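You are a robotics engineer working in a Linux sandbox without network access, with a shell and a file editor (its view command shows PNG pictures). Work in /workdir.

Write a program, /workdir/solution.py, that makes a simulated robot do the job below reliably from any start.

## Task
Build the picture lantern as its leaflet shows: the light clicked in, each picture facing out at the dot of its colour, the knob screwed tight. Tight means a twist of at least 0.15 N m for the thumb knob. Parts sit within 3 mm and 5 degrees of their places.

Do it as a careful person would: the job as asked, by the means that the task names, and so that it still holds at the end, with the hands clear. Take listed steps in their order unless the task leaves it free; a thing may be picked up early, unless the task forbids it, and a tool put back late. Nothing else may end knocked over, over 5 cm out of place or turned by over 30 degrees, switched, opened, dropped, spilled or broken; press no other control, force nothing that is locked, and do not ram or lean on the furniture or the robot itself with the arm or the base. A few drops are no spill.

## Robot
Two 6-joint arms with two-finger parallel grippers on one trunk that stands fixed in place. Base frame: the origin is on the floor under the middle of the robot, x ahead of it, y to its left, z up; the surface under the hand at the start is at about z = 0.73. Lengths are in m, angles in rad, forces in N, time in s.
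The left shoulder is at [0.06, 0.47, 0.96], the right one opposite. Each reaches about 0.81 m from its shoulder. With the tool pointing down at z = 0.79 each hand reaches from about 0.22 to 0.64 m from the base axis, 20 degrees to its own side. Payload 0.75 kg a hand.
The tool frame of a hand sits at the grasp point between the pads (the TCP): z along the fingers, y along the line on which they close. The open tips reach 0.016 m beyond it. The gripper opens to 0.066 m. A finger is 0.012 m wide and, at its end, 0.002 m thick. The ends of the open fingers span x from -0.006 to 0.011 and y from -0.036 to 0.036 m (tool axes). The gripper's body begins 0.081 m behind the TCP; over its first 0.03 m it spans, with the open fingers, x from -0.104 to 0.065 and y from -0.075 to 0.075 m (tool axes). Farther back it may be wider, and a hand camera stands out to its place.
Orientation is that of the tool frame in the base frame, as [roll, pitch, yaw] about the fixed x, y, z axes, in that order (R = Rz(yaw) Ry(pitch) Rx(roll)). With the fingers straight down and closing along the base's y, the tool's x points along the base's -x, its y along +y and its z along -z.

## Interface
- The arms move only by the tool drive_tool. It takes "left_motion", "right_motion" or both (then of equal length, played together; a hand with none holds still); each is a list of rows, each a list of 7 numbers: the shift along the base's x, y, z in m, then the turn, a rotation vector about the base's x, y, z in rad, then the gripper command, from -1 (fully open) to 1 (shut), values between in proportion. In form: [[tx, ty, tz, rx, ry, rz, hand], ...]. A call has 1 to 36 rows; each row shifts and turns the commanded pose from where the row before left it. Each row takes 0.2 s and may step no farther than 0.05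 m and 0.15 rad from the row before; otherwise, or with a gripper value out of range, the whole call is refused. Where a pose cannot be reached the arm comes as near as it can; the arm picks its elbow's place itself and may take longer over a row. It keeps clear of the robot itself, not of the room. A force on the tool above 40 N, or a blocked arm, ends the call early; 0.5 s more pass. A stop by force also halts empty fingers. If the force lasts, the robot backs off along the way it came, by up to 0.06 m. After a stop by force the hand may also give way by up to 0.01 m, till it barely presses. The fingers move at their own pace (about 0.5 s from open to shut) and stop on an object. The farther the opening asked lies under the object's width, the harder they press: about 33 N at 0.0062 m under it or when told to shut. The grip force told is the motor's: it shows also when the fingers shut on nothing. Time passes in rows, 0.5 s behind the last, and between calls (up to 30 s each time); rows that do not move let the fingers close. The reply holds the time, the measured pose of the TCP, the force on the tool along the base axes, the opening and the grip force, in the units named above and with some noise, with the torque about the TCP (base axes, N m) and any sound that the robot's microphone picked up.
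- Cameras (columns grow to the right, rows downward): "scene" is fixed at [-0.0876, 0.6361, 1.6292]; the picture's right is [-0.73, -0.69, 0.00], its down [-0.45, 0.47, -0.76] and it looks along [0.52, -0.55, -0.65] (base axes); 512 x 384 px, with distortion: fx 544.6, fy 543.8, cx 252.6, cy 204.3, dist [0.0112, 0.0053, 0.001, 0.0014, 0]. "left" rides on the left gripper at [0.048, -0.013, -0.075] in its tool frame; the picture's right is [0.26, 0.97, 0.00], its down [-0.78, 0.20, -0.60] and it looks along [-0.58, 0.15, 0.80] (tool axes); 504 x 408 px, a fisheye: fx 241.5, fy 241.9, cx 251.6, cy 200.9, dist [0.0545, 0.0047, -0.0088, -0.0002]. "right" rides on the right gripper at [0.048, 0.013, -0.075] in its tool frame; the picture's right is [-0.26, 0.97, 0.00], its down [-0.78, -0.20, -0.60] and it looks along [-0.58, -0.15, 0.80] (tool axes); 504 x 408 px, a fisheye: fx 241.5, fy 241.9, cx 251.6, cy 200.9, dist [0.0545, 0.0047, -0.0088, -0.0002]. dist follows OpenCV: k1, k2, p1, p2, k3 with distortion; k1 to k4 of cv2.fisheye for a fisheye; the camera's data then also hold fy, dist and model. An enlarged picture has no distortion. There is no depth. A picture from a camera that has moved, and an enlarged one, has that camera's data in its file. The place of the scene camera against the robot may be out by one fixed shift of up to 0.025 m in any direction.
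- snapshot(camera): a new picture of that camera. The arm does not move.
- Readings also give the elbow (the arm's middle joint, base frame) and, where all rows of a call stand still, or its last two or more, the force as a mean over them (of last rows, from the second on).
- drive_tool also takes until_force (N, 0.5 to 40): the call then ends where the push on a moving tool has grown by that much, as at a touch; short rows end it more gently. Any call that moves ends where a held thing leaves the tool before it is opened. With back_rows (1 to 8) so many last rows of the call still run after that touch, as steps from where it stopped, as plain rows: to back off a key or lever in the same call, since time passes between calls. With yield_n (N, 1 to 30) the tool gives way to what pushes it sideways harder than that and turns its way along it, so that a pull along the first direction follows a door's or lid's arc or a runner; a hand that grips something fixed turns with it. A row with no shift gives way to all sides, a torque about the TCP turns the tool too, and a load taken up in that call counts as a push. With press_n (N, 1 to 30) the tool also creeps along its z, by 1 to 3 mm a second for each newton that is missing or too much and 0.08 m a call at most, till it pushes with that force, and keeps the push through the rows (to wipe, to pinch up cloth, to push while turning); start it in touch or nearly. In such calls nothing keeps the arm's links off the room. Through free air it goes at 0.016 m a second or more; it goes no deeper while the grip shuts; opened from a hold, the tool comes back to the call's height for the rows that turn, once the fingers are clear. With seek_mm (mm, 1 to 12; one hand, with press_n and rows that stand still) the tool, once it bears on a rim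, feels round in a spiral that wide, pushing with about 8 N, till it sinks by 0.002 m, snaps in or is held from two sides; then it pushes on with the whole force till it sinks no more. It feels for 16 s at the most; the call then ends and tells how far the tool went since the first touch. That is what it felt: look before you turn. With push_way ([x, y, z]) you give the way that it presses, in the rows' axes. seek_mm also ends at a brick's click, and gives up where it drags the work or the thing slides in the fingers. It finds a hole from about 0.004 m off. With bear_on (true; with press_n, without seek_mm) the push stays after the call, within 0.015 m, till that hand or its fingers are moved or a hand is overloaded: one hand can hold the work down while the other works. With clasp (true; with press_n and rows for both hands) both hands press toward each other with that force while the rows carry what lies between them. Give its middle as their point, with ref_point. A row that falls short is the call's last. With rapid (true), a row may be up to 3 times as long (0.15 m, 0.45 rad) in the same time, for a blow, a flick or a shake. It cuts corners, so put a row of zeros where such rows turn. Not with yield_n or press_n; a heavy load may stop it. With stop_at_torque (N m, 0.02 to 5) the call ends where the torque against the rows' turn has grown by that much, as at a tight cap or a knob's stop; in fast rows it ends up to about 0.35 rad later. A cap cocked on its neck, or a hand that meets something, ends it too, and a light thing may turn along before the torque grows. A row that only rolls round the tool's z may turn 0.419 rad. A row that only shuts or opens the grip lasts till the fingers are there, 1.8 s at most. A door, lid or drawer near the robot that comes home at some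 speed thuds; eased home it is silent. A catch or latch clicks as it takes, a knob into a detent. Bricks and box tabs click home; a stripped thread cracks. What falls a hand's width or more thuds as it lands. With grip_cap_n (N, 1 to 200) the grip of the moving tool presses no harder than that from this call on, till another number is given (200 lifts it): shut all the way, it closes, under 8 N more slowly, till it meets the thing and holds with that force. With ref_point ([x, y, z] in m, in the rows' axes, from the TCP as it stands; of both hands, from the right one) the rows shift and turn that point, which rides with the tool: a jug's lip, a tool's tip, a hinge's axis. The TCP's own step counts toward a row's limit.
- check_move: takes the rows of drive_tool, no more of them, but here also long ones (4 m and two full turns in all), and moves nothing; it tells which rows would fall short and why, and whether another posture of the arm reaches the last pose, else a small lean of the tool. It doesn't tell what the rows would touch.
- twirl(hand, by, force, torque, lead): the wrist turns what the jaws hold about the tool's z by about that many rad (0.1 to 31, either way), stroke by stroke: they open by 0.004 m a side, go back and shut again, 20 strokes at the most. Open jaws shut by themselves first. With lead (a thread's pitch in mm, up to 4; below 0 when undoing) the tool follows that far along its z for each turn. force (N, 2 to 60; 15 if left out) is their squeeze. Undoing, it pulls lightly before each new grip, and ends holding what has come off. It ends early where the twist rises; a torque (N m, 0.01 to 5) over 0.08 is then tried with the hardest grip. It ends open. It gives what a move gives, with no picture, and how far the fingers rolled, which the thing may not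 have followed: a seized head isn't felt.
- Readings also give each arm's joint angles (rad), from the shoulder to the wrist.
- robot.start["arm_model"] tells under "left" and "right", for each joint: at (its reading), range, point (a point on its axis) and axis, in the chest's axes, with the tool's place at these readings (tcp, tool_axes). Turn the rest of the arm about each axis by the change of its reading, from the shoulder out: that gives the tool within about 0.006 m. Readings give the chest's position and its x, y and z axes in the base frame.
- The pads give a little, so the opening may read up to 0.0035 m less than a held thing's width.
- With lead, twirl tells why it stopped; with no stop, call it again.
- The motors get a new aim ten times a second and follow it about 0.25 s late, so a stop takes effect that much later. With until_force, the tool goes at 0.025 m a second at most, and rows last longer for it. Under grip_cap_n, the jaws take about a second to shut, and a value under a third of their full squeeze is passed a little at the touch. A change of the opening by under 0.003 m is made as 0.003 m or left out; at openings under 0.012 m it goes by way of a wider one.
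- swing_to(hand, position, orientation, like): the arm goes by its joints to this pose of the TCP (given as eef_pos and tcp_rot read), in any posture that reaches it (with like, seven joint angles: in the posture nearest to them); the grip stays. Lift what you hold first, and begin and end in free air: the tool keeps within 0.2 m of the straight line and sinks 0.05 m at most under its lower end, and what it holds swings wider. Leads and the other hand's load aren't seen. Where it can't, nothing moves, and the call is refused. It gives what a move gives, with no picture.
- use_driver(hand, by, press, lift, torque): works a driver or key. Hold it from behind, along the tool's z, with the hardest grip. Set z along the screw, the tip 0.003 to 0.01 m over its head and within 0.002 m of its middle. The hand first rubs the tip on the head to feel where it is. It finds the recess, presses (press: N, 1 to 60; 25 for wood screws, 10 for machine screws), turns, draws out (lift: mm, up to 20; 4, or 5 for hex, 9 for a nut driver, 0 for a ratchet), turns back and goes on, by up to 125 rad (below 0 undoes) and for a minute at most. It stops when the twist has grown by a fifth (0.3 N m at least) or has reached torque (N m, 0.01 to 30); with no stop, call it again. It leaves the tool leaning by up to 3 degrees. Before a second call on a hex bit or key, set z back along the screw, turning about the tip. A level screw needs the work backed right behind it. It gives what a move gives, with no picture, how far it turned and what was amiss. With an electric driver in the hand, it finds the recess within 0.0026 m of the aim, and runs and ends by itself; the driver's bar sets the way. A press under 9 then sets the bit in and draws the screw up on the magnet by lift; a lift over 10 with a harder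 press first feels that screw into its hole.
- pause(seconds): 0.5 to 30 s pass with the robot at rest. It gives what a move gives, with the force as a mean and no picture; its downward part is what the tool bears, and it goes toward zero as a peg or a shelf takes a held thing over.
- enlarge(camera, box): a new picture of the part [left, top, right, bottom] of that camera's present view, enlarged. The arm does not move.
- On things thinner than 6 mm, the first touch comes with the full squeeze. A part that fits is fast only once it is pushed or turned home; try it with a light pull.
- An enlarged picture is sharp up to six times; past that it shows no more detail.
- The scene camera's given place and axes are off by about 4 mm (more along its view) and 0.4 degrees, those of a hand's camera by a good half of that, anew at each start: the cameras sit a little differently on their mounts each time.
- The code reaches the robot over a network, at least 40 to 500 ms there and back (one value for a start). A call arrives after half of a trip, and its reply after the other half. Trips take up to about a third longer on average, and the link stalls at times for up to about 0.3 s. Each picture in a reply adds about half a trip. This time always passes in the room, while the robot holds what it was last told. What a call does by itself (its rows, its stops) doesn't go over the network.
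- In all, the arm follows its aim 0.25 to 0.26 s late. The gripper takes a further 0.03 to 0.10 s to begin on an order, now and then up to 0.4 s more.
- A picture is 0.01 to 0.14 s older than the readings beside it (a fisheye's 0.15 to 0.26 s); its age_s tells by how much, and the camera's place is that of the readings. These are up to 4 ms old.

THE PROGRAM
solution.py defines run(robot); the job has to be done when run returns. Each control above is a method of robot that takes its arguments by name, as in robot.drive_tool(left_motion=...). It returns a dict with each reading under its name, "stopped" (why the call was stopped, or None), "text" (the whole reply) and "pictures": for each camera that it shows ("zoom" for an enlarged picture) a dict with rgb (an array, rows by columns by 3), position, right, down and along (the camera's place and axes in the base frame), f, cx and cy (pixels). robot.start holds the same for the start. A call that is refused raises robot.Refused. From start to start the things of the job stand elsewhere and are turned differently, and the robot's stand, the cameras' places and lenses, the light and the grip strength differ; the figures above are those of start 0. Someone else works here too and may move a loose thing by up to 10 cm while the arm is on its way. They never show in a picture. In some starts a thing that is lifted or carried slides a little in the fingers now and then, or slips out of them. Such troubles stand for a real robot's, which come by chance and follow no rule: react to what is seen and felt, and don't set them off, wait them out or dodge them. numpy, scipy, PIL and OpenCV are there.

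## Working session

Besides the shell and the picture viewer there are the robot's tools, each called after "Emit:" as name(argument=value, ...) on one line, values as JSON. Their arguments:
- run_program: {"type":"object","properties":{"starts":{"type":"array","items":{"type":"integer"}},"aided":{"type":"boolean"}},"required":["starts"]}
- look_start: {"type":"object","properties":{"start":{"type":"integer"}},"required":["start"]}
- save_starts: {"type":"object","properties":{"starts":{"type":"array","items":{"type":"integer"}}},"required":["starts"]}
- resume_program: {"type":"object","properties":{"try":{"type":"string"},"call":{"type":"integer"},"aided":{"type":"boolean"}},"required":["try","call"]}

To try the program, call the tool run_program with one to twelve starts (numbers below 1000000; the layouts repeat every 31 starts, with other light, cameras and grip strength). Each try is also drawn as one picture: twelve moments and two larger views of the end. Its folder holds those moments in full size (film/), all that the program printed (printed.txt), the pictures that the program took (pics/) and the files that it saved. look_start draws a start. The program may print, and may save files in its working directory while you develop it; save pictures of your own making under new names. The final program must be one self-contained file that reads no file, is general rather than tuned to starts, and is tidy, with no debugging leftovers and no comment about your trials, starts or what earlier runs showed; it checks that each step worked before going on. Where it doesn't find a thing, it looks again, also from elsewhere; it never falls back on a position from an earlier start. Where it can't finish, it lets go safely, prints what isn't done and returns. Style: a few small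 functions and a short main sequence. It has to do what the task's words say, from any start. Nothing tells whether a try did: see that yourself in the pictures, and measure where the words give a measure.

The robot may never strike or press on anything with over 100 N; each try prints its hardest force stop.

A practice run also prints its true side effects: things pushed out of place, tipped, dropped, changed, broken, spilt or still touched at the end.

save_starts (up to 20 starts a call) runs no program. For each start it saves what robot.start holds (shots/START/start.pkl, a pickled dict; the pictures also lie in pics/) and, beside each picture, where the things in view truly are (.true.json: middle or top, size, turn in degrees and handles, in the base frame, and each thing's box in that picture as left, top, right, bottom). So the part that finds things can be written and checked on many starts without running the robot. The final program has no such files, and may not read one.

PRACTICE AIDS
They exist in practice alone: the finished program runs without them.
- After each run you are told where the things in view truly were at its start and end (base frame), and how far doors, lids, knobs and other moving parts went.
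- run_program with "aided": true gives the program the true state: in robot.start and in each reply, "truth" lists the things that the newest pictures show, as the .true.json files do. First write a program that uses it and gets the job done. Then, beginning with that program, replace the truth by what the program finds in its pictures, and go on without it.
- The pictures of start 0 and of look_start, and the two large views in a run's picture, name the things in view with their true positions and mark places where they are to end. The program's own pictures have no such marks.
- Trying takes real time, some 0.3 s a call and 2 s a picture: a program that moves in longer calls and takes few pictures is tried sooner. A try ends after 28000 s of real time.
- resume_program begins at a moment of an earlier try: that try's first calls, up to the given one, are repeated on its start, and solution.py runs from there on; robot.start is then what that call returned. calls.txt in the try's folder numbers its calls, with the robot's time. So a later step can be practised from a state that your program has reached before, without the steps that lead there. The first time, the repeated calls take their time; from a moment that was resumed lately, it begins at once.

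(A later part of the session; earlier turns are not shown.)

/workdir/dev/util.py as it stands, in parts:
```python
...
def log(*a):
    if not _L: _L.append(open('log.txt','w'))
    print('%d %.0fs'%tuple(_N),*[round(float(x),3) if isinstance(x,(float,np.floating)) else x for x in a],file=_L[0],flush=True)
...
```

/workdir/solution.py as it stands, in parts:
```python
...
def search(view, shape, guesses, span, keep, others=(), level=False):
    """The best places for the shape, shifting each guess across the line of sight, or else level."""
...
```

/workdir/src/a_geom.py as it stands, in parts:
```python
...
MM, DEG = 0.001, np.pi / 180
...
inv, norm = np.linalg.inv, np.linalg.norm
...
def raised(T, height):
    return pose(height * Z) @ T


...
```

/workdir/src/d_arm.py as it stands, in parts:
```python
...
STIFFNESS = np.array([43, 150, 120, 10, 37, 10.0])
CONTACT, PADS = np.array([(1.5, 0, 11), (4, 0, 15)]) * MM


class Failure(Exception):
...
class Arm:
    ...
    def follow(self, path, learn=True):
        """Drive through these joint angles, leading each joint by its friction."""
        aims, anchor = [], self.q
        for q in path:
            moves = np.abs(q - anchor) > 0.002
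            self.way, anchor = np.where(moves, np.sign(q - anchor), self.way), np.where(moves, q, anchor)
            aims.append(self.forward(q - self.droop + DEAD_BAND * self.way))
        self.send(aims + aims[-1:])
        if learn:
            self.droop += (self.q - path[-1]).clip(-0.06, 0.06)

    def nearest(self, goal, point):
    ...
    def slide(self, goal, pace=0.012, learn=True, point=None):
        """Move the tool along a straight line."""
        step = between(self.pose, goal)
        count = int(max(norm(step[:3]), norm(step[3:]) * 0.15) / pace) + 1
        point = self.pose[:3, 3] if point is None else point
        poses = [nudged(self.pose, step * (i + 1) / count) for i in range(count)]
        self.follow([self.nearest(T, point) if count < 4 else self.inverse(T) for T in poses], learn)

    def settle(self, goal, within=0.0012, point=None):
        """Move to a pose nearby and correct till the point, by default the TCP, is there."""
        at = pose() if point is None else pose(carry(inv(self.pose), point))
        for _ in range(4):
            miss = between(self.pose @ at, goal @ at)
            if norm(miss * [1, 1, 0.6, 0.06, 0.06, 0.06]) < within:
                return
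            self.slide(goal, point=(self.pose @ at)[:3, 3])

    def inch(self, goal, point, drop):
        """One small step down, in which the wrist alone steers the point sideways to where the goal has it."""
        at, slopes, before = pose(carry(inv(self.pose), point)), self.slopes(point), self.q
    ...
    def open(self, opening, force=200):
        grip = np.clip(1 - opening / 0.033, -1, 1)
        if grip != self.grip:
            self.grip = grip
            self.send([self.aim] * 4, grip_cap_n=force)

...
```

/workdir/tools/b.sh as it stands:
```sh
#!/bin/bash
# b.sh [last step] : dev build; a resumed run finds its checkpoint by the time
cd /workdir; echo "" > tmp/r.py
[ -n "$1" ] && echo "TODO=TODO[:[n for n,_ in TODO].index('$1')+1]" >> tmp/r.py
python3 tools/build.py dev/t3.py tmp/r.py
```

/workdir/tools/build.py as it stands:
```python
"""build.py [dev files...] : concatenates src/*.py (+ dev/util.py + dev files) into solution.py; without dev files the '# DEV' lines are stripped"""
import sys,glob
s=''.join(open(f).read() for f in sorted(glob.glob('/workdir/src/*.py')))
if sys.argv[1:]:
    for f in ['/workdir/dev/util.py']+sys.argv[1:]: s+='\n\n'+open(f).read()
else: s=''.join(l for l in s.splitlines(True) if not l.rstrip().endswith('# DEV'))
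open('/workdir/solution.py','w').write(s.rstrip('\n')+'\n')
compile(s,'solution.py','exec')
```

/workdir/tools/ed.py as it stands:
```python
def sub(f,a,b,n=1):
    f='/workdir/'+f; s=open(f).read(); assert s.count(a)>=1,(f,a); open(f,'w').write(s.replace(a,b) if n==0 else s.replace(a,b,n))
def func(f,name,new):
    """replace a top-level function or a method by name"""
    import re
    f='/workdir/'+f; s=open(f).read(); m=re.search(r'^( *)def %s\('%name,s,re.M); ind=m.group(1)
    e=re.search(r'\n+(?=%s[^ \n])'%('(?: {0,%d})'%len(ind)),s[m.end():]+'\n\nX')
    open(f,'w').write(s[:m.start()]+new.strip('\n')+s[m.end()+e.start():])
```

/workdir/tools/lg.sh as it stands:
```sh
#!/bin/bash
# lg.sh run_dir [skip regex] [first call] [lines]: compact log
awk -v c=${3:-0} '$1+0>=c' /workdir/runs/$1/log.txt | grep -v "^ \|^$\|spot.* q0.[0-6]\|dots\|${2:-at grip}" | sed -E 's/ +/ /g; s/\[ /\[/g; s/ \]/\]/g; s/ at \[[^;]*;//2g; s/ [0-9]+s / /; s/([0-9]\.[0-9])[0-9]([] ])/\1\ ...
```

```bash
cd /workdir; bash tools/lg.sh 055_start104 'zzzz' 915 36 | cut -c1-230; grep -E "^(right|left) 9(3[5-9]|4[0-6]) " runs/055_start104/moves.txt | cut -c1-200; cat runs/055_start104/ck.txt | tail -6; ls runs/055_start104/o/*.png | awk -F/ '{n=substr($4,1,4)+0; if(n>=925&&n<=960) print $4}'
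```

```text
915 sink [-0.4 -0.5 17.4 -3.6 -1.4 -0.9]
916 sink [0.0 -0.6 11.0 -3.5 -1.4 -0.6]
917 sink [0.6 -0.5 0.5 -1.7 -4.6 -3.5]
919 obs roof q0.9 at [297.5 30.1 854.5] tilt 0.6 yaw 78.0; base q0.9 post q0.9 post q0.9 post q0.9 post q0.9 panel q0.5 panel q0.7 panel q0.0 panel q0.8 plate q0.6 mis [-
919 seated? [0.6 -0.6 0.8 -1.5 -6.0 -2.8]
924 obs roof q0.9 at [297. 29.9 854.3] tilt 0.7 yaw 78.3; base q0.9 post q0.9 post q0.9 post q0.9 post q0.9 panel q0.8 panel q0.7 panel q0.0 panel q0.8 plate q0.6 mis [-2
924 released [1.0 -0.4 0.9 0.9 -2.9 -0.5]
924 CHECKPOINT roof 924
931 inspect [928, 931] knob q0.9 at [425.5 -98.3 727.6] tilt 1.7 yaw 3.5;
931 plan knob right 1.716 tilt 1.716
935 refit [935] knob q0.9 at [426.4 -98.1 725.7] tilt 0.9 yaw 24.8; [0.9 0.2 -4.6 12.6 6.7 5.7]
937 refit [937] knob q0.9 at [426.3 -98. 726.4] tilt 0.3 yaw 24.9; [-0.1 0.1 0.7 9.2 5.3 1.5]
942 at grip [2.2 2.5 5.5 12.6 -5.1 0.2]
943 STOPPED stopped in row 1 (right hand): the force on the tool passed its limit at 52 N (the readings are from after the stop); the commanded pose is now the measured o
943 RETRY Failure('stopped in row 1 (right hand): the force on the tool passed its limit at 52 N (the readings are from after the stop); the commanded pose is now the mea
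953 inspect [950, 953] knob q0.9 at [421.7 -95.3 727.4] tilt 0.8 yaw 1.3;
953 plan knob right 0.843 tilt 0.843
956 refit [956] knob q0.9 at [421.4 -96.4 727.6] tilt 1.1 yaw 36.3; [-0.3 -1.1 -2.5 -4.3 -2.5 0.5]
959 refit [959] knob q0.9 at [421.5 -96.4 727.1] tilt 1.4 yaw 36.3; [0.0 0.0 -0.5 -5.4 2.0 -0.0]
963 at grip [0.1 0.1 2.4 5.0 2.4 -1.1]
964 shut 26.9 26.6 [-0.0 1.2 2.1 8.6 1.3 -6.1]
967 refit [967] knob q0.8 at [421.1 -97.2 766.6] tilt 1.4 yaw 36.0; [0.6 -1.0 0.9 -0.2 0.0 -0.7]
970 refit [970] base q0.9 at [296.7 31.2 728.8] tilt 0.3 yaw 77.9; [0.8 1.2 -1.3 -14.2 -4.2 -6.9]
973 refit [973] knob q0.8 at [302.5 39.1 932.9] tilt 3.8 yaw 79.1; [-0.2 0.0 0.4 2.8 -4.7 5.5]
975 obs knob q0.9 at [302.5 38.9 932.9] tilt 3.6 yaw 79.2; base q0.9 post q0.8 post q0.8 post q0.0 post q0.8 panel q0.0 panel q0.7 panel q0.0 panel q0.8 roof q0.9 plate q
978 obs knob q0.9 at [296.8 27.8 908.4] tilt 0.7 yaw 79.3; base q0.9 post q0.8 post q0.8 post q0.0 post q0.8 panel q0.0 panel q0.7 panel q0.0 panel q0.8 roof q0.9 plate q
978 align [-1.1 0.2 -1.2 -2.6 -7.4 -0.5] change [0.2 0.1 0.1 0.4 -2.5 -0.9]
978 enter 10.7 [-1.1 0.2 -2.6 -7.4]
979 enter 8.378 [-1.1 0.3 -2.6 -7.4]
980 enter 7.776 [-1.2 0.4 -2.5 -7.4]
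981 enter 7.773 [0.0 0.0 -2.6 -14.6]
982 enter 4.973 [0. 0.2 -2.1 -12.7]
983 enter 2.5 [0.4 0.3 -3.6 -14.4]
984 enter -1.692 [-0.3 -0.2 -6.8 -11.2]
985 enter -1.598 [0.3 -0.2 -8.0 -15.1]
987 obs knob q0.8 at [297.5 29.1 896.3] tilt 1.1 yaw 79.5; base q0.9 post q0.8 post q0.8 post q0.0 post q0.8 panel q0.0 panel q0.7 panel q0.0 panel q0.8 roof q0.9 plate q
right 936 0.79466 0.82217 1.25564 -0.00329 1.06538 -0.10943 0.80365 0.84375 1.23182 -0.00159 1.08398 -0.11018 0.0 1.0 1.9 -0.04 0.0 -0.05 0.0511 0.0
right 938 0.78782 0.85275 1.25564 0.00849 1.0315 -0.12208 0.79604 0.8737 1.23466 0.01115 1.05049 -0.12108 -1.3 -1.5 1.9 -0.05 0.04 -0.04 0.0511 0.0
right 939 0.78782 0.8672 1.25564 0.00958 1.01158 -0.12554 0.79474 0.87362 1.23785 0.01428 1.03364 -0.12517 -2.9 -0.7 13.6 -0.35 -0.41 -0.19 0.0508 0.0
right 940 0.78782 0.88021 1.25564 0.01133 1.00467 -0.12817 0.79474 0.87408 1.23691 0.01428 1.03412 -0.12517 -6.2 -4.3 19.2 -0.43 -0.45 -0.24 0.0508 0.1
right 941 0.78782 0.89321 1.25564 0.01295 0.99842 -0.13071 0.79462 0.87576 1.23388 0.01541 1.03563 -0.12784 -12.3 -11.0 25.9 -0.36 -0.76 -0.4 0.0504 0.0
right 942 0.78782 0.906 1.25564 0.014 0.99433 -0.13104 0.79504 0.87972 1.23043 0.01616 1.03014 -0.12788 -13.0 -9.9 27.7 -0.35 -0.84 -0.34 0.0504 0.1
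right 943 0.78782 0.906 1.25564 0.014 0.99433 -0.13104 0.79191 0.88515 1.23182 0.02136 1.02101 -0.13886 0.9 0.7 0.0 -0.02 0.04 0.04 0.0423 0.2
left 944 -0.70625 -0.22535 2.27936 -0.85056 0.67272 1.32783 -0.70791 -0.21106 2.31519 -0.85889 0.65861 1.3465 -0.3 0.8 -4.0 -0.03 -0.06 0.04 0.0658 0.0
right 945 0.78919 0.89849 1.24885 0.01732 0.98679 -0.13909 0.79534 0.88352 1.2332 0.02071 1.02511 -0.13202 1.3 0.1 0.5 -0.06 0.04 0.0 0.0539 0.0
right 946 0.79259 0.6943 1.16873 0.01587 1.25542 -0.13061 0.7936 0.71925 1.12236 0.01338 1.30656 -0.1205 0.1 -0.3 -2.8 0.06 -0.01 0.06 0.0542 0.1
back 683 1049.5
panel3 829 1235.9
plate 873 1294.7
roof 924 1366.3
knob 1209 1829.0
away 1213 1840.1
0931_inspect_knob_175.png
0935_refit_knob_176.png
0937_refit_knob_177.png
0953_inspect_knob_178.png
0956_refit_knob_179.png
0959_refit_knob_180.png
```

```bash
cd /workdir; cat > tmp/s.py <<'EOF'
import glob,re,numpy as np,collections
S=collections.defaultdict(list); allf=[]
for r in sorted(glob.glob('runs/0[45]*_start*')):
    try: M={int(l.split()[1]):[float(x) for x in l.split()[14:]] for l in open(r+'/moves.txt')}
    except: continue
    allf+=[m[2] for m in M.values()]
    kind=None
    for l in open(r+'/log.txt'):
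        w=l.split()
        if len(w)>3 and w[2]=='plan': kind=w[3]
        if len(w)>3 and w[2]=='at':
            n=int(w[0]); z=float(re.findall(r'-?\d+\.\d*',l.split('[')[1])[2])
            if n in M and n+1 in M: S[kind].append((M[n][2],z,norm:=np.linalg.norm(M[n+1][:3]),r[5:],n))
for k,v in S.items():
    f=np.array([x[0] for x in v]); print(k,len(v),np.percentile(f,[5,50,90,99]).round(1),[(x[0],x[1],round(x[2]),x[3],x[4]) for x in v if x[0]>8])
print(np.percentile(allf,[1,10,50,90,97,99,99.9]))
EOF
python3 tmp/s.py; bash tools/lg.sh 055_start101 'enter|sink|align' 755 60 | cut -c1-170
```

```text
globe 54 [0.9 1.7 2.9 4.6] []
base 57 [-1.8  1.7  3.3  7.6] [(8.3, 3.34, 12, '055_start76', 195)]
light 38 [-2.9  1.6  2.5  6.5] []
post 181 [-2.2  1.7  2.4  2.9] []
panel 179 [-2.2  1.5  2.2  2.7] []
plate 33 [-2.6  1.7  2.6  3.9] []
roof 33 [-2.6  1.6  2.1  2.4] []
knob 50 [ 0.6  2.8  6.7 18.2] [(8.4, -0.75, 8, '052_start77', 966), (27.7, 5.52, 1, '055_start104', 942)]
[-3.9   -2.5    0.4    2.4   10.5   15.5   18.671]
755 enter -83.216 [0.3 0.2 -2.6 -16.1]
758 obs panel q0.9 at [337.8 15.6 758.] tilt 0.6 yaw -18.7; base q0.9 post q0.8 post q0.8 post q0.8 post q0.8 panel q0.8 panel q0.9 panel q0.9 mis [-0.2 4.3 3.6] [(0.91)]
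758 seated? [-0.1 0.1 1.6 -3.1 -8.2 -4.8]
758 splay 0.262
763 obs panel q0.9 at [337.7 15.3 756.6] tilt 0.3 yaw -18.8; base q0.9 post q0.7 post q0.8 post q0.9 post q0.8 panel q0.9 panel q0.9 panel q0.9 mis [-0.6 4.9 4.3] [(0.96)
763 released [-0.0 -0.1 -0.1 -1.5 -3.5 -0.3]
763 splay 0.1
763 CHECKPOINT panel3 763
768 inspect [765, 768] plate q0.9 at [556.8 -203.4 747.4] tilt 0.2 yaw -3.2;
768 plan plate right 9.825 tilt 0.196
773 refit [773] plate q0.0 at [546.8 -196.1 740.6] tilt 1.4 yaw 86.6; [-10.0 7.3 -6.8 -23.3 -2.0 -3.7]
773 RETRY Failure("the plate isn't where it was") 
784 inspect [781, 784] plate q0.2 at [582.6 -215.5 768.1] tilt 10.4 yaw 5.2;
787 spot [787] plate q0.9 at [592.6 -251.5 747.9] tilt 0.4 yaw 89.6; 0.998 0.779 True
793 inspect [790, 793] plate q0.9 at [593.7 -250.5 747.3] tilt 0.2 yaw -0.5;
793 plan plate right 9.763 tilt 0.237
797 refit [797] plate q0.9 at [593.8 -250. 748.2] tilt 0.3 yaw 89.5; [0.0 0.5 0.9 -0.4 1.2 0.3]
799 refit [799] plate q0.9 at [594.2 -250.1 748.5] tilt 0.3 yaw 89.5; [0.4 -0.0 0.2 -2.6 -1.8 -1.5]
801 at grip [0.7 -0.5 -0.2 -6.8 -5.1 -3.5]
802 shut 23.1 33.0 [1.2 -0.0 0.2 -3.8 -2.2 -5.2]
805 refit [805] plate q0.8 at [593.2 -250.3 788.5] tilt 0.8 yaw 89.4; [-0.1 -0.1 0.5 1.6 4.7 -0.8]
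809 refit [809] base q0.9 at [293.3 28.8 730.] tilt 1.2 yaw 71.4; [-0.9 -1.5 -0.8 -25.5 7.6 2.8]
812 refit [812] plate q0.8 at [293.1 31.3 879.6] tilt 0.8 yaw 161.3; [0.0 0.1 -0.0 0.1 0.7 -0.7]
814 obs plate q0.7 at [293.2 31.3 879.4] tilt 0.4 yaw 161.3; base q0.8 post q0.7 post q0.6 post q0.7 post q0.8 panel q0.8 panel q0.6 panel q0.6 panel q0.0 mis [0.2 3.0 4.
817 obs plate q0.7 at [294.4 33.3 871.] tilt 0.3 yaw 161.3; base q0.8 post q0.7 post q0.3 post q0.8 post q0.8 panel q0.8 panel q0.4 panel q0.1 panel q0.0 mis [0.7 2.8 3.9
817 align [-0.2 -0.2 1.2 -0.0 -0.6 -5.6] change [0.1 0.1 0.2 -2.1 -0.3 -2.4]
817 enter 13.2 [-0.2 -0.2 -0.0 -0.6]
818 enter 13.584 [-0.9 -3.0 -12.7 3.5]
819 enter 13.282 [-0.8 -3.2 -12.4 2.3]
820 enter 9.869 [0.3 -0.0 -1.6 -2.9]
821 enter 8.787 [0.0 -0.1 -0.7 -3.]
822 enter 5.873 [0.2 0.2 -1.6 -3.1]
823 enter 4.179 [0.0 -0.0 -1.6 -1.1]
824 enter 1.413 [-0.4 0.3 0.1 0.7]
825 enter -0.0 [0.6 -0.3 -0.0 -5.1]
826 enter -2.109 [-0.2 -0.4 -1.9 -1.2]
827 enter -2.324 [-0.3 -1.4 -7.8 -1.1]
828 enter -2.438 [-0.3 -1.6 -10.8 -1.1]
829 enter -2.444 [-0.3 -1.9 -12.9 -0.9]
830 sink [-0.3 -1.8 5.5 -12.6 -1.2 2.4]
831 rubbed [-0.9 -0.1 5.3 -6.7 3.6 0.2]
832 sink [-1.0 -0.7 5.3 -8.7 3.6 0.3]
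833 rubbed [-1.1 0.2 5.0 -7.4 5.4 4.9]
834 sink [-1.2 -2.8 5.0 -20.4 5.7 3.7]
835 rubbed [-1.3 0.5 4.2 -8.1 10.1 9.1]
837 obs plate q0.7 at [295. 32. 855.2] tilt 0.4 yaw 161.7; base q0.8 post q0.7 post q0.0 post q0.9 post q0.8 panel q0.8 panel q0.0 panel q0.0 panel q0.0 mis [0.9 3.3 4.9]
837 seated? [-1.2 0.5 5.1 4.1 4.1 -0.9]
841 obs plate q0.7 at [294.3 32.7 871.4] tilt 0.3 yaw 161.9; base q0.8 post q0.7 post q0.4 post q0.7 post q0.7 panel q0.8 panel q0.4 panel q0.4 panel q0.0 mis [0.8 3.1 4.
841 align [-0.2 -0.6 2.0 6.2 3.8 -0.6] change [0.0 -0.7 0.6 4. 4.1 -1.6]
841 enter 14.032 [-0.2 -0.6 6.2 3.8]
842 enter 12.363 [-0.9 -0.9 6.1 6.8]
843 enter 8.522 [0.0 0.2 8. 1.7]
844 enter 7.0 [-0.0 -0.4 5.8 1.8]
845 enter 3.925 [0.0 0.3 9.1 2.4]
846 enter 2.516 [0.0 -0.2 6.1 1.4]
847 enter 0.118 [-0.1 -0.6 6.2 3.3]
848 enter -1.864 [-0.4 0.0 6.3 3.2]
849 enter -2.162 [-0.8 -0.4 4.3 5.1]
850 enter -2.204 [-0.5 -1.7 -1.6 5.2]
851 sink [-0.4 -3.2 6.0 -8.7 3.5 1.5]
```

```bash
cd /workdir; grep -E "seated\?|released|RETRY|CHECKPOINT (plate|roof)" runs/055_start101/log.txt | awk '$1>=830' | cut -c1-120; bash tools/lg.sh 055_start101 'enter|align' 934 22 | cut -c1-200; cat > tmp/s2.py <<'EOF'
import glob,re,numpy as np,collections
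L=[];P=collections.defaultdict(list)
for r in sorted(glob.glob('runs/0[45]*_start*')):
    try: M={int(l.split()[1]):[float(x) for x in l.split()[14:]] for l in open(r+'/moves.txt')}
    except: continue
    step=None;c=0
    for l in open(r+'/log.txt'):
        w=l.split()
        if len(w)>3 and w[2]=='clasp' and int(w[0])-3 in M: L.append(M[int(w[0])-3][2])
        if len(w)>3 and w[2]=='seated?': c+=1
        if len(w)>3 and w[2]=='CHECKPOINT': P[w[3].rstrip('0123')].append(c); c=0
print(len(L),np.percentile(L,[1,50,90,97,99,100]))
for k,v in P.items(): print(k,sorted(collections.Counter(v).items()))
EOF
python3 tmp/s2.py
```

```text
837 1219s seated? [-1.2   0.52  5.19  4.12  4.11 -0.98]
858 1260s seated? [  1.27   0.29   6.    25.38  16.78 -22.26]
884 1306s seated? [-1.34  0.4   5.93 10.72  8.08 13.55]
910 1352s seated? [ -1.53  -2.96   6.01  12.09  13.8  -10.88]
935 1400s seated? [ 0.11 -6.26  7.28 23.54 15.98 40.28]
936 1405s RETRY Failure("the plate doesn't go in") 
960 1441s seated? [-0.61  0.94  0.87  2.4   8.4  -2.93]
965 1446s released [ 0.62  0.28  1.   -1.03  0.98 -0.76]
965 1446s CHECKPOINT plate 965
1012 1528s seated? [  0.65  -4.03  27.59 -16.87  -7.37 -18.61]
1034 1550s seated? [  0.36  -1.37  -0.99 -26.48  11.36  -3.23]
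1039 1556s released [ 0.64 -0.31  0.84 -5.96 -3.12 -8.  ]
1039 1556s CHECKPOINT roof 1039
935 obs plate q0.7 at [296.2 34.8 855.3] tilt 0.4 yaw 164.8; base q0.9 post q0.9 post q0.0 post q0.4 post q0.8 panel q0.7 panel q0.0 panel q0.0 panel q0.5 mis [1.1 1.1 5.
935 seated? [0.1 -6.2 7.2 23.5 15.9 40.2]
936 RETRY Failure("the plate doesn't go in") 
941 refit [941] base q0.9 at [293.8 29.5 728.9] tilt 0.2 yaw 71.3; [0.5 -1.8 -2.8 -23.6 -7.9 -20.7]
943 refit [943] plate q0.8 at [292.1 29.6 880.] tilt 1.2 yaw 162.5; [0.0 -0.0 -0.2 -4.6 1.1 -0.3]
945 obs plate q0.8 at [292.2 29.6 880.1] tilt 1.3 yaw 162.4; base q0.9 post q0.8 post q0.8 post q0.8 post q0.7 panel q0.8 panel q0.7 panel q0.9 panel q0.7 mis [-0.7 -4.3 
948 obs plate q0.8 at [293.9 24.8 865.9] tilt 0.2 yaw 161.5; base q0.9 post q0.8 post q0.9 post q0.8 post q0.7 panel q0.8 panel q0.5 panel q0.9 panel q0.7 mis [-0.9 -4.6 
948 align [0.0 -0.0 -0.7 -1.1 4.1 -0.0] change [0.2 -0.1 0.3 -0.3 1.7 -1.9]
948 enter 11.304 [0.0 -0.0 -1.1 4.1]
949 enter 9.537 [0.5 -0.0 -1.3 4.1]
950 enter 7.528 [0.6 0.1 -2.3 5.9]
951 enter 3.816 [0.7 -0.5 -0.3 5.6]
952 enter 1.648 [0.5 0.4 2.7 6.5]
953 enter -0.245 [0.2 -0.3 -0.1 6.4]
954 enter -2.346 [0.2 -0.2 0.7 8.3]
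956 sink [-0.5 -1.3 1.6 -5.4 5.2 -3.]
957 sink [-0.5 -1.2 1.5 -5.4 5.2 -3.]
958 rubbed [-0.7 0.5 1.0 0.3 2.3 -8.4]
960 obs plate q0.8 at [294.5 23.9 847.7] tilt 0.4 yaw 161.2; base q0.9 post q0.8 post q0.9 post q0.9 post q0.8 panel q0.8 panel q0.0 panel q0.7 panel q0.8 mis [-1.4 -3.5 
960 seated? [-0.6 0.9 0.8 2.4 8.4 -2.9]
965 obs plate q0.8 at [293. 24.6 847.7] tilt 0.3 yaw 161.1; base q0.9 post q0.8 post q0.8 post q0.8 post q0.8 panel q0.7 panel q0.0 panel q0.7 panel q0.8 mis [-1.8 -3.8 -
965 released [0.6 0.2 1. -1.0 0.9 -0.7]
604 [-2.8  0.2  2.   2.5  2.7  3.1]
cal [(0, 36)]
find [(0, 36)]
base [(0, 36)]
click [(1, 35), (2, 1)]
globe [(1, 36)]
drag [(0, 36)]
post [(1, 143), (2, 1)]
panel [(1, 126), (2, 9), (3, 3), (4, 1), (6, 1)]
back [(0, 34)]
plate [(1, 31), (2, 1), (6, 1)]
roof [(1, 31), (2, 2)]
knob [(0, 31), (1, 1)]
away [(0, 33)]
stress [(0, 1)]
quit [(0, 1)]
```

```bash
cd /workdir; cat > tmp/e.py <<'EOF'
import sys; sys.path.insert(0,'tools')
from ed import sub, func
sub('src/d_arm.py','''        if learn:
            self.droop += (self.q - path[-1]).clip(-0.06, 0.06)
''','''        if learn and self.load < TOUCH:
            self.droop += (self.q - path[-1]).clip(-0.06, 0.06)
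''')
sub('src/d_arm.py','''        """Move to a pose nearby and correct till the point, by default the TCP, is there."""''','''        """Move to a pose nearby and correct till the point, by default the TCP, is there; stay just over what is touched on the way."""''')
sub('src/d_arm.py','''            self.slide(goal, point=(self.pose @ at)[:3, 3])
''','''            self.slide(goal, point=(self.pose @ at)[:3, 3])
            if self.load > TOUCH:
                return self.slide(raised(self.pose, 0.001))
''')
sub('src/d_arm.py','''CONTACT, PADS = np.array([(1.5, 0, 11), (4, 0, 15)]) * MM
''','''CONTACT, PADS = np.array([(1.5, 0, 11), (4, 0, 15)]) * MM
TOUCH = 8
''')
EOF
python3 tmp/e.py
cat > tmp/s3.py <<'EOF'
import glob,numpy as np,collections
# loads over 8 N: what is logged at or after that call
C=collections.Counter(); ex=collections.defaultdict(list)
for r in sorted(glob.glob('runs/05[25]*_start*')):
    M={int(l.split()[1]):[float(x) for x in l.split()[14:]] for l in open(r+'/moves.txt')}
    L=[(int(l.split()[0]),l.split()[2]) for l in open(r+'/log.txt') if l[0].isdigit() and len(l.split())>2]
    for n,m in M.items():
        if m[2]>8:
            k=next((w for c,w in L if c>=n),'end'); C[k]+=1; ex[k].append((r[5:],n,m[2]))
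for k,c in C.most_common(): print(k,c,ex[k][:5] if c<30 else '')
EOF
python3 tmp/s3.py; bash tools/b.sh; grep -n "roof\|knob" runs/055_start104/ck.txt
```

```text
tight 584 
press 72 
sink 59 
enter 39 
rubbed 27 [('052_start79', 849, 9.5), ('055_start100', 1000, 19.9), ('055_start100', 1002, 18.2), ('055_start100', 1004, 19.3), ('055_start101', 831, 9.5)]
put 25 [('052_start69', 137, 11.0), ('052_start71', 127, 14.3), ('052_start71', 128, 8.4), ('052_start77', 189, 9.4), ('052_start77', 190, 8.2)]
SOUND 24 [('052_start65', 190, 17.9), ('052_start67', 204, 11.5), ('052_start69', 223, 18.2), ('052_start70', 263, 21.3), ('052_start71', 225, 22.2)]
at 8 [('052_start77', 966, 8.4), ('052_start79', 921, 9.7), ('055_start104', 939, 13.6), ('055_start104', 940, 19.2), ('055_start104', 941, 25.9)]
refit 3 [('052_start78', 1231, 8.4), ('052_start81', 1073, 8.8), ('055_start72', 903, 8.2)]
observe 3 [('052_start79', 852, 9.2), ('055_start101', 1035, 12.6), ('055_start94', 821, 18.0)]
shut 2 [('055_start76', 196, 11.6), ('055_start97', 263, 9.2)]
STOPPED 1 [('052_start77', 146, 11.3)]
inspect 1 [('052_start80', 958, 18.9)]
17:roof 924 1366.3
18:knob 1209 1829.0
```

Emit:
resume_program(try="055_start104", call=924)

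```text
start 104: the program ran to its end; ended at 1809 s after 272 calls; force stops 0; side effects: none; picture: runs/056_start104/film.png
truly, at the start (base frame, m): lantern base middle [0.603, 0.12, 0.743], turned 166.0 degrees; corner post middle [0.49, 0.475, 0.79], turned -90.0 degrees; corner post middle [0.49, 0.415, 0.79], turned -90.0 degrees; corner post middle [0.49, 0.355, 0.79], turned -90.0 degrees; corner post middle [0.49, 0.295, 0.79], turned -90.0 degrees; blue picture panel middle [0.633, 0.445, 0.779], turned -90.0 degrees; orange picture panel middle [0.56, 0.445, 0.779], turned -90.0 degrees; green picture panel middle [0.56, 0.325, 0.779], turned -90.0 degrees; purple picture panel middle [0.633, 0.325, 0.779], turned -90.0 degrees; light globe middle [0.474, -0.149, 0.768], turned -101.0 degrees; ceiling plate middle [0.605, -0.066, 0.772], turned -91.0 degrees; lantern roof middle [0.65, -0.227, 0.764], turned -120.0 degrees; light module middle [0.497, -0.314, 0.747], turned -68.0 degrees; thumb knob middle [0.423, -0.096, 0.739], turned 156.0 degrees; lantern wall board middle [0.56, 0.385, 0.738], turned -90.0 degrees; lantern roof board middle [0.564, -0.14, 0.738], turned -91.0 degrees
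truly, at the end (base frame, m): lantern base middle [0.292, 0.031, 0.743], turned 168.0 degrees; corner post middle [0.347, 0.066, 0.799], turned -102.0 degrees; corner post middle [0.327, -0.024, 0.799], turned 168.0 degrees; corner post middle [0.238, -0.004, 0.799], turned 168.0 degrees; corner post middle [0.257, 0.086, 0.799], turned 168.0 degrees; blue picture panel middle [0.303, 0.076, 0.8], turned 167.0 degrees; orange picture panel middle [0.247, 0.041, 0.8], turned -103.0 degrees; green picture panel middle [0.283, -0.014, 0.8], turned -13.0 degrees; purple picture panel middle [0.337, 0.021, 0.8], turned 77.0 degrees; light globe middle [0.292, 0.031, 0.791], turned -75.0 degrees; ceiling plate middle [0.292, 0.031, 0.871], turned -103.0 degrees; lantern roof middle [0.292, 0.031, 0.871], turned -103.0 degrees; thumb knob middle [0.292, 0.031, 0.897], turned 172.0 degrees; yellow t-shirt middle [0.434, -0.628, 0.768], its own corners (two of the hem, then the upper outer ends) [[0.418, -0.648, 0.735], [0.427, -0.597, 0.736], [0.398, -0.544, 0.735], [0.485, -0.674, 0.735]], the middle of its top edge [0.43, -0.602, 0.804], 18% lying open; lantern wall board middle [0.536, 0.368, 0.738], turned -83.0 degrees; press basket middle [0.43, -0.62, 0.757], turned -90.0 degrees
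resume (0.2999999999999545, -55, '055_start104', 'roof')
done
```

```bash
cd /workdir; bash tools/lg.sh 056_start104 'zzzz' 924 9 | cut -c1-170; grep -E "^right 9(3[5-9]|4[0-4]) " runs/056_start104/moves.txt | cut -d' ' -f1,2,15-; echo; bash tools/lg.sh 052_start80 'enter|align' 940 16 | cut -c1-170; grep -E "^(right|left) 9(5[4-9]|6[0-2]) " runs/052_start80/moves.txt | cut -d' ' -f1,2,15-
python3 tools/build.py; python3 - <<'EOF'
import ast,re,collections
s=open('/workdir/solution.py').read(); t=ast.parse(s)
words=collections.Counter(re.findall(r'[A-Za-z_]\w*',s))
defs=[n.name for n in ast.walk(t) if isinstance(n,(ast.FunctionDef,ast.ClassDef))]+[x.id for n in t.body if isinstance(n,ast.Assign) for g in n.targets for x in ast.walk(g) if isinstance(x,ast.Name)]
print('unused',[d for d in defs if words[d]<2]); print(len(s.splitlines()),'lines; longest',max(map(len,s.splitlines())))
print([l for l in s.splitlines() if re.search(r'DEV|log\(|note_(fit|move|travel|picture)|open\(["\']|pickle|truth|start \d|told\(',l)])
import builtins
names={n.id for n in ast.walk(t) if isinstance(n,ast.Name) and isinstance(n.ctx,ast.Load)}
bound={n.id for n in ast.walk(t) if isinstance(n,ast.Name) and not isinstance(n.ctx,ast.Load)}|set(defs)|{a.arg for n in ast.walk(t) if isinstance(n,ast.arguments) for a in n.args+n.kwonlyargs+[x for x in (n.vararg,n.kwarg) if x]}|{(a.asname or a.name) for n in ast.walk(t) if isinstance(n,(ast.Import,ast.ImportFrom)) for a in n.names}|set(dir(builtins))|{n.name for n in ast.walk(t) if isinstance(n,ast.ExceptHandler)}
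print('undefined',names-bound)
for f in ast.walk(t):
    if isinstance(f,ast.FunctionDef):
        st={n.id for n in ast.walk(f) if isinstance(n,ast.Name) and isinstance(n.ctx,ast.Store)}|{a.arg for a in f.args.args}; ld={n.id for n in ast.walk(f) if isinstance(n,ast.Name) and isinstance(n.ctx,ast.Load)}
        if st-ld-{'_','self'}: print(f.name,st-ld-{'_','self'})
print([l for l in s.splitlines() if '#' in l])
EOF
```

```text
931 inspect [928, 931] knob q0.9 at [425.1 -98.3 727.5] tilt 1.8 yaw 2.6;
931 plan knob right 1.8 tilt 1.84
935 refit [935] knob q0.9 at [425.5 -98.9 727.8] tilt 1.9 yaw 19.6; [0.4 -0.5 -2.5 -1.5 0.8 -0.0]
937 refit [937] knob q0.9 at [426.2 -98.3 726.7] tilt 1.6 yaw 19.6; [0.7 0.5 -1.2 4.5 6.3 -0.5]
942 at grip [0.5 1.6 4.0 -5.7 2.2 -2.8]
943 shut 25.5 26.5 [1.5 2.5 2.9 -7.1 3.6 -3.8]
946 refit [946] knob q0.8 at [427.2 -97.6 767.4] tilt 1.5 yaw 19.6; [1.8 0.3 1.3 -0.3 0.3 3.3]
949 refit [949] base q0.9 at [296.4 31. 729.] tilt 0.3 yaw 78.0; [0.5 0.9 -1.1 -13.8 -3.2 -6.2]
952 refit [952] knob q0.8 at [297.3 24. 920.] tilt 0.3 yaw 33.3; [-0.0 -0.0 0.4 4.2 -4.0 4.4]
right 936 0.1 0.6 1.1 -0.01 0.07 0.03 0.0511 0.0
right 938 -5.3 -5.2 0.9 -0.03 0.07 0.03 0.0511 0.1
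right 939 5.5 5.3 -2.8 0.01 -0.03 -0.02 0.0511 0.1
right 940 -2.6 -1.3 4.5 -0.09 -0.15 -0.01 0.0508 0.0
right 941 -8.7 -7.6 10.1 -0.05 -0.3 -0.14 0.0508 0.1
right 942 -7.3 -5.9 4.6 0.0 -0.13 -0.11 0.0508 0.1
right 943 -3.3 -3.0 3.8 -0.04 0.16 0.03 0.0255 26.5
right 944 0.9 2.0 -4.0 0.02 -0.02 -0.06 0.0255 27.0

941 refit [941] knob q0.9 at [503.3 -39.2 747.2] tilt 1.0 yaw 45.8; [-0.2 -0.4 0.0 -2.7 -3.5 2.9]
943 refit [943] knob q0.9 at [503.8 -39.4 746.7] tilt 0.7 yaw 45.8; [0.5 -0.1 -0.5 3.8 4.7 0.1]
947 at grip [0.7 0.4 1.6 0.0 -5.8 -1.0]
948 shut 27.1 33.3 [-1.4 1.6 1.6 0.5 -6.7 1.4]
951 refit [951] knob q0.8 at [503.5 -37.6 788.6] tilt 1.3 yaw 45.8; [0.0 -0.2 1.1 -4.7 -5.7 5.5]
954 refit [954] knob q0.8 at [328.7 -183.6 764.2] tilt 0.4 yaw 120.7; [0.1 -0.0 0.0 2.4 -7.9 6.8]
957 put [0.3 0.3 0.6 -2.5 -6.6 9.7]
966 inspect [963, 966] knob q0.9 at [329.2 -178.8 728.5] tilt 1.4 yaw 0.8;
972 inspect [969, 972] knob q0.9 at [329.4 -178.8 728.7] tilt 1.3 yaw 2.8;
972 plan knob right 1.2 tilt 1.29
976 refit [976] knob q0.9 at [329. -179.4 729.2] tilt 1.2 yaw -51.4; [-0.3 -0.5 -1.0 3.0 0.1 -3.]
978 refit [978] knob q0.9 at [329.4 -179.3 729.1] tilt 0.9 yaw -51.5; [0.4 0.0 -0.1 -0.8 -7. -1.5]
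982 at grip [-0.8 -0.4 -0.4 -4.5 -0.1 -6.2]
983 shut 25.2 32.5 [3.6 -1.5 -0.5 2.0 -8.9 -2.7]
986 refit [986] knob q0.8 at [333.4 -180.8 770.6] tilt 1.0 yaw -51.3; [0.8 0.7 0.5 -0.0 2.3 -1.3]
989 refit [989] base q0.9 at [292.9 36.2 726.3] tilt 0.4 yaw 8.2; [1.1 4.1 -2.9 4.1 -3.3 2.6]
right 955 -3.1 -1.8 1.2 -0.06 0.04 0.0 0.0271 33.2
right 956 1.6 -2.9 12.6 -0.05 -0.12 -0.08 0.0271 33.2
right 957 1.7 1.2 8.6 0.04 -0.09 -0.03 0.0271 32.4
right 958 -6.4 -8.1 18.9 0.02 -0.4 -0.24 0.0493 0.1
right 959 1.5 0.9 -3.7 0.05 -0.07 0.01 0.0512 0.0
right 960 -1.0 -0.2 -2.5 0.03 -0.08 -0.03 0.0512 0.0
right 961 -1.8 -0.7 -3.3 0.05 -0.04 0.03 0.066 0.0
right 962 4.8 2.2 -2.5 0.0 0.05 -0.02 0.066 0.1
unused ['run']
1854 lines; longest 149
['    r, g, b = np.moveaxis(np.log((view.sample(view.project(points)) + 4) / view.arm.grey), -1, 0)']
undefined set()
['# ---------------------------------------------------------------- geometry', '# ---------------------------------------------------------------- shapes (given in mm)', '# ---------------------------------------------------------------- pictures and shape fitting', '# ---------------------------------------------------------------- arms', '# ---------------------------------------------------------------- what is known of the parts', '# how many turns about z look alike; the tilts it may rest in; where it is gripped, its width there, the greatest lean of the grip', '# size of a patch (mm), and its least and greatest redness, yellowness and brightness', '# ---------------------------------------------------------------- the bench: finding things and getting about', '# ---------------------------------------------------------------- taking and placing', '# ---------------------------------------------------------------- seating parts on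 the base', "# height of a seated part's foot over the base's underside, and how far it slides home (mm)", '# ---------------------------------------------------------------- screwing the knob', '# ---------------------------------------------------------------- the steps of the job', '# ---------------------------------------------------------------- the job']
```

```bash
cd /workdir; cp solution.py tmp/final_v2.py; md5sum solution.py; grep -c DEV solution.py
```

```text
869cb9602e902ab6f3e3f690676e389d  solution.py
0
```

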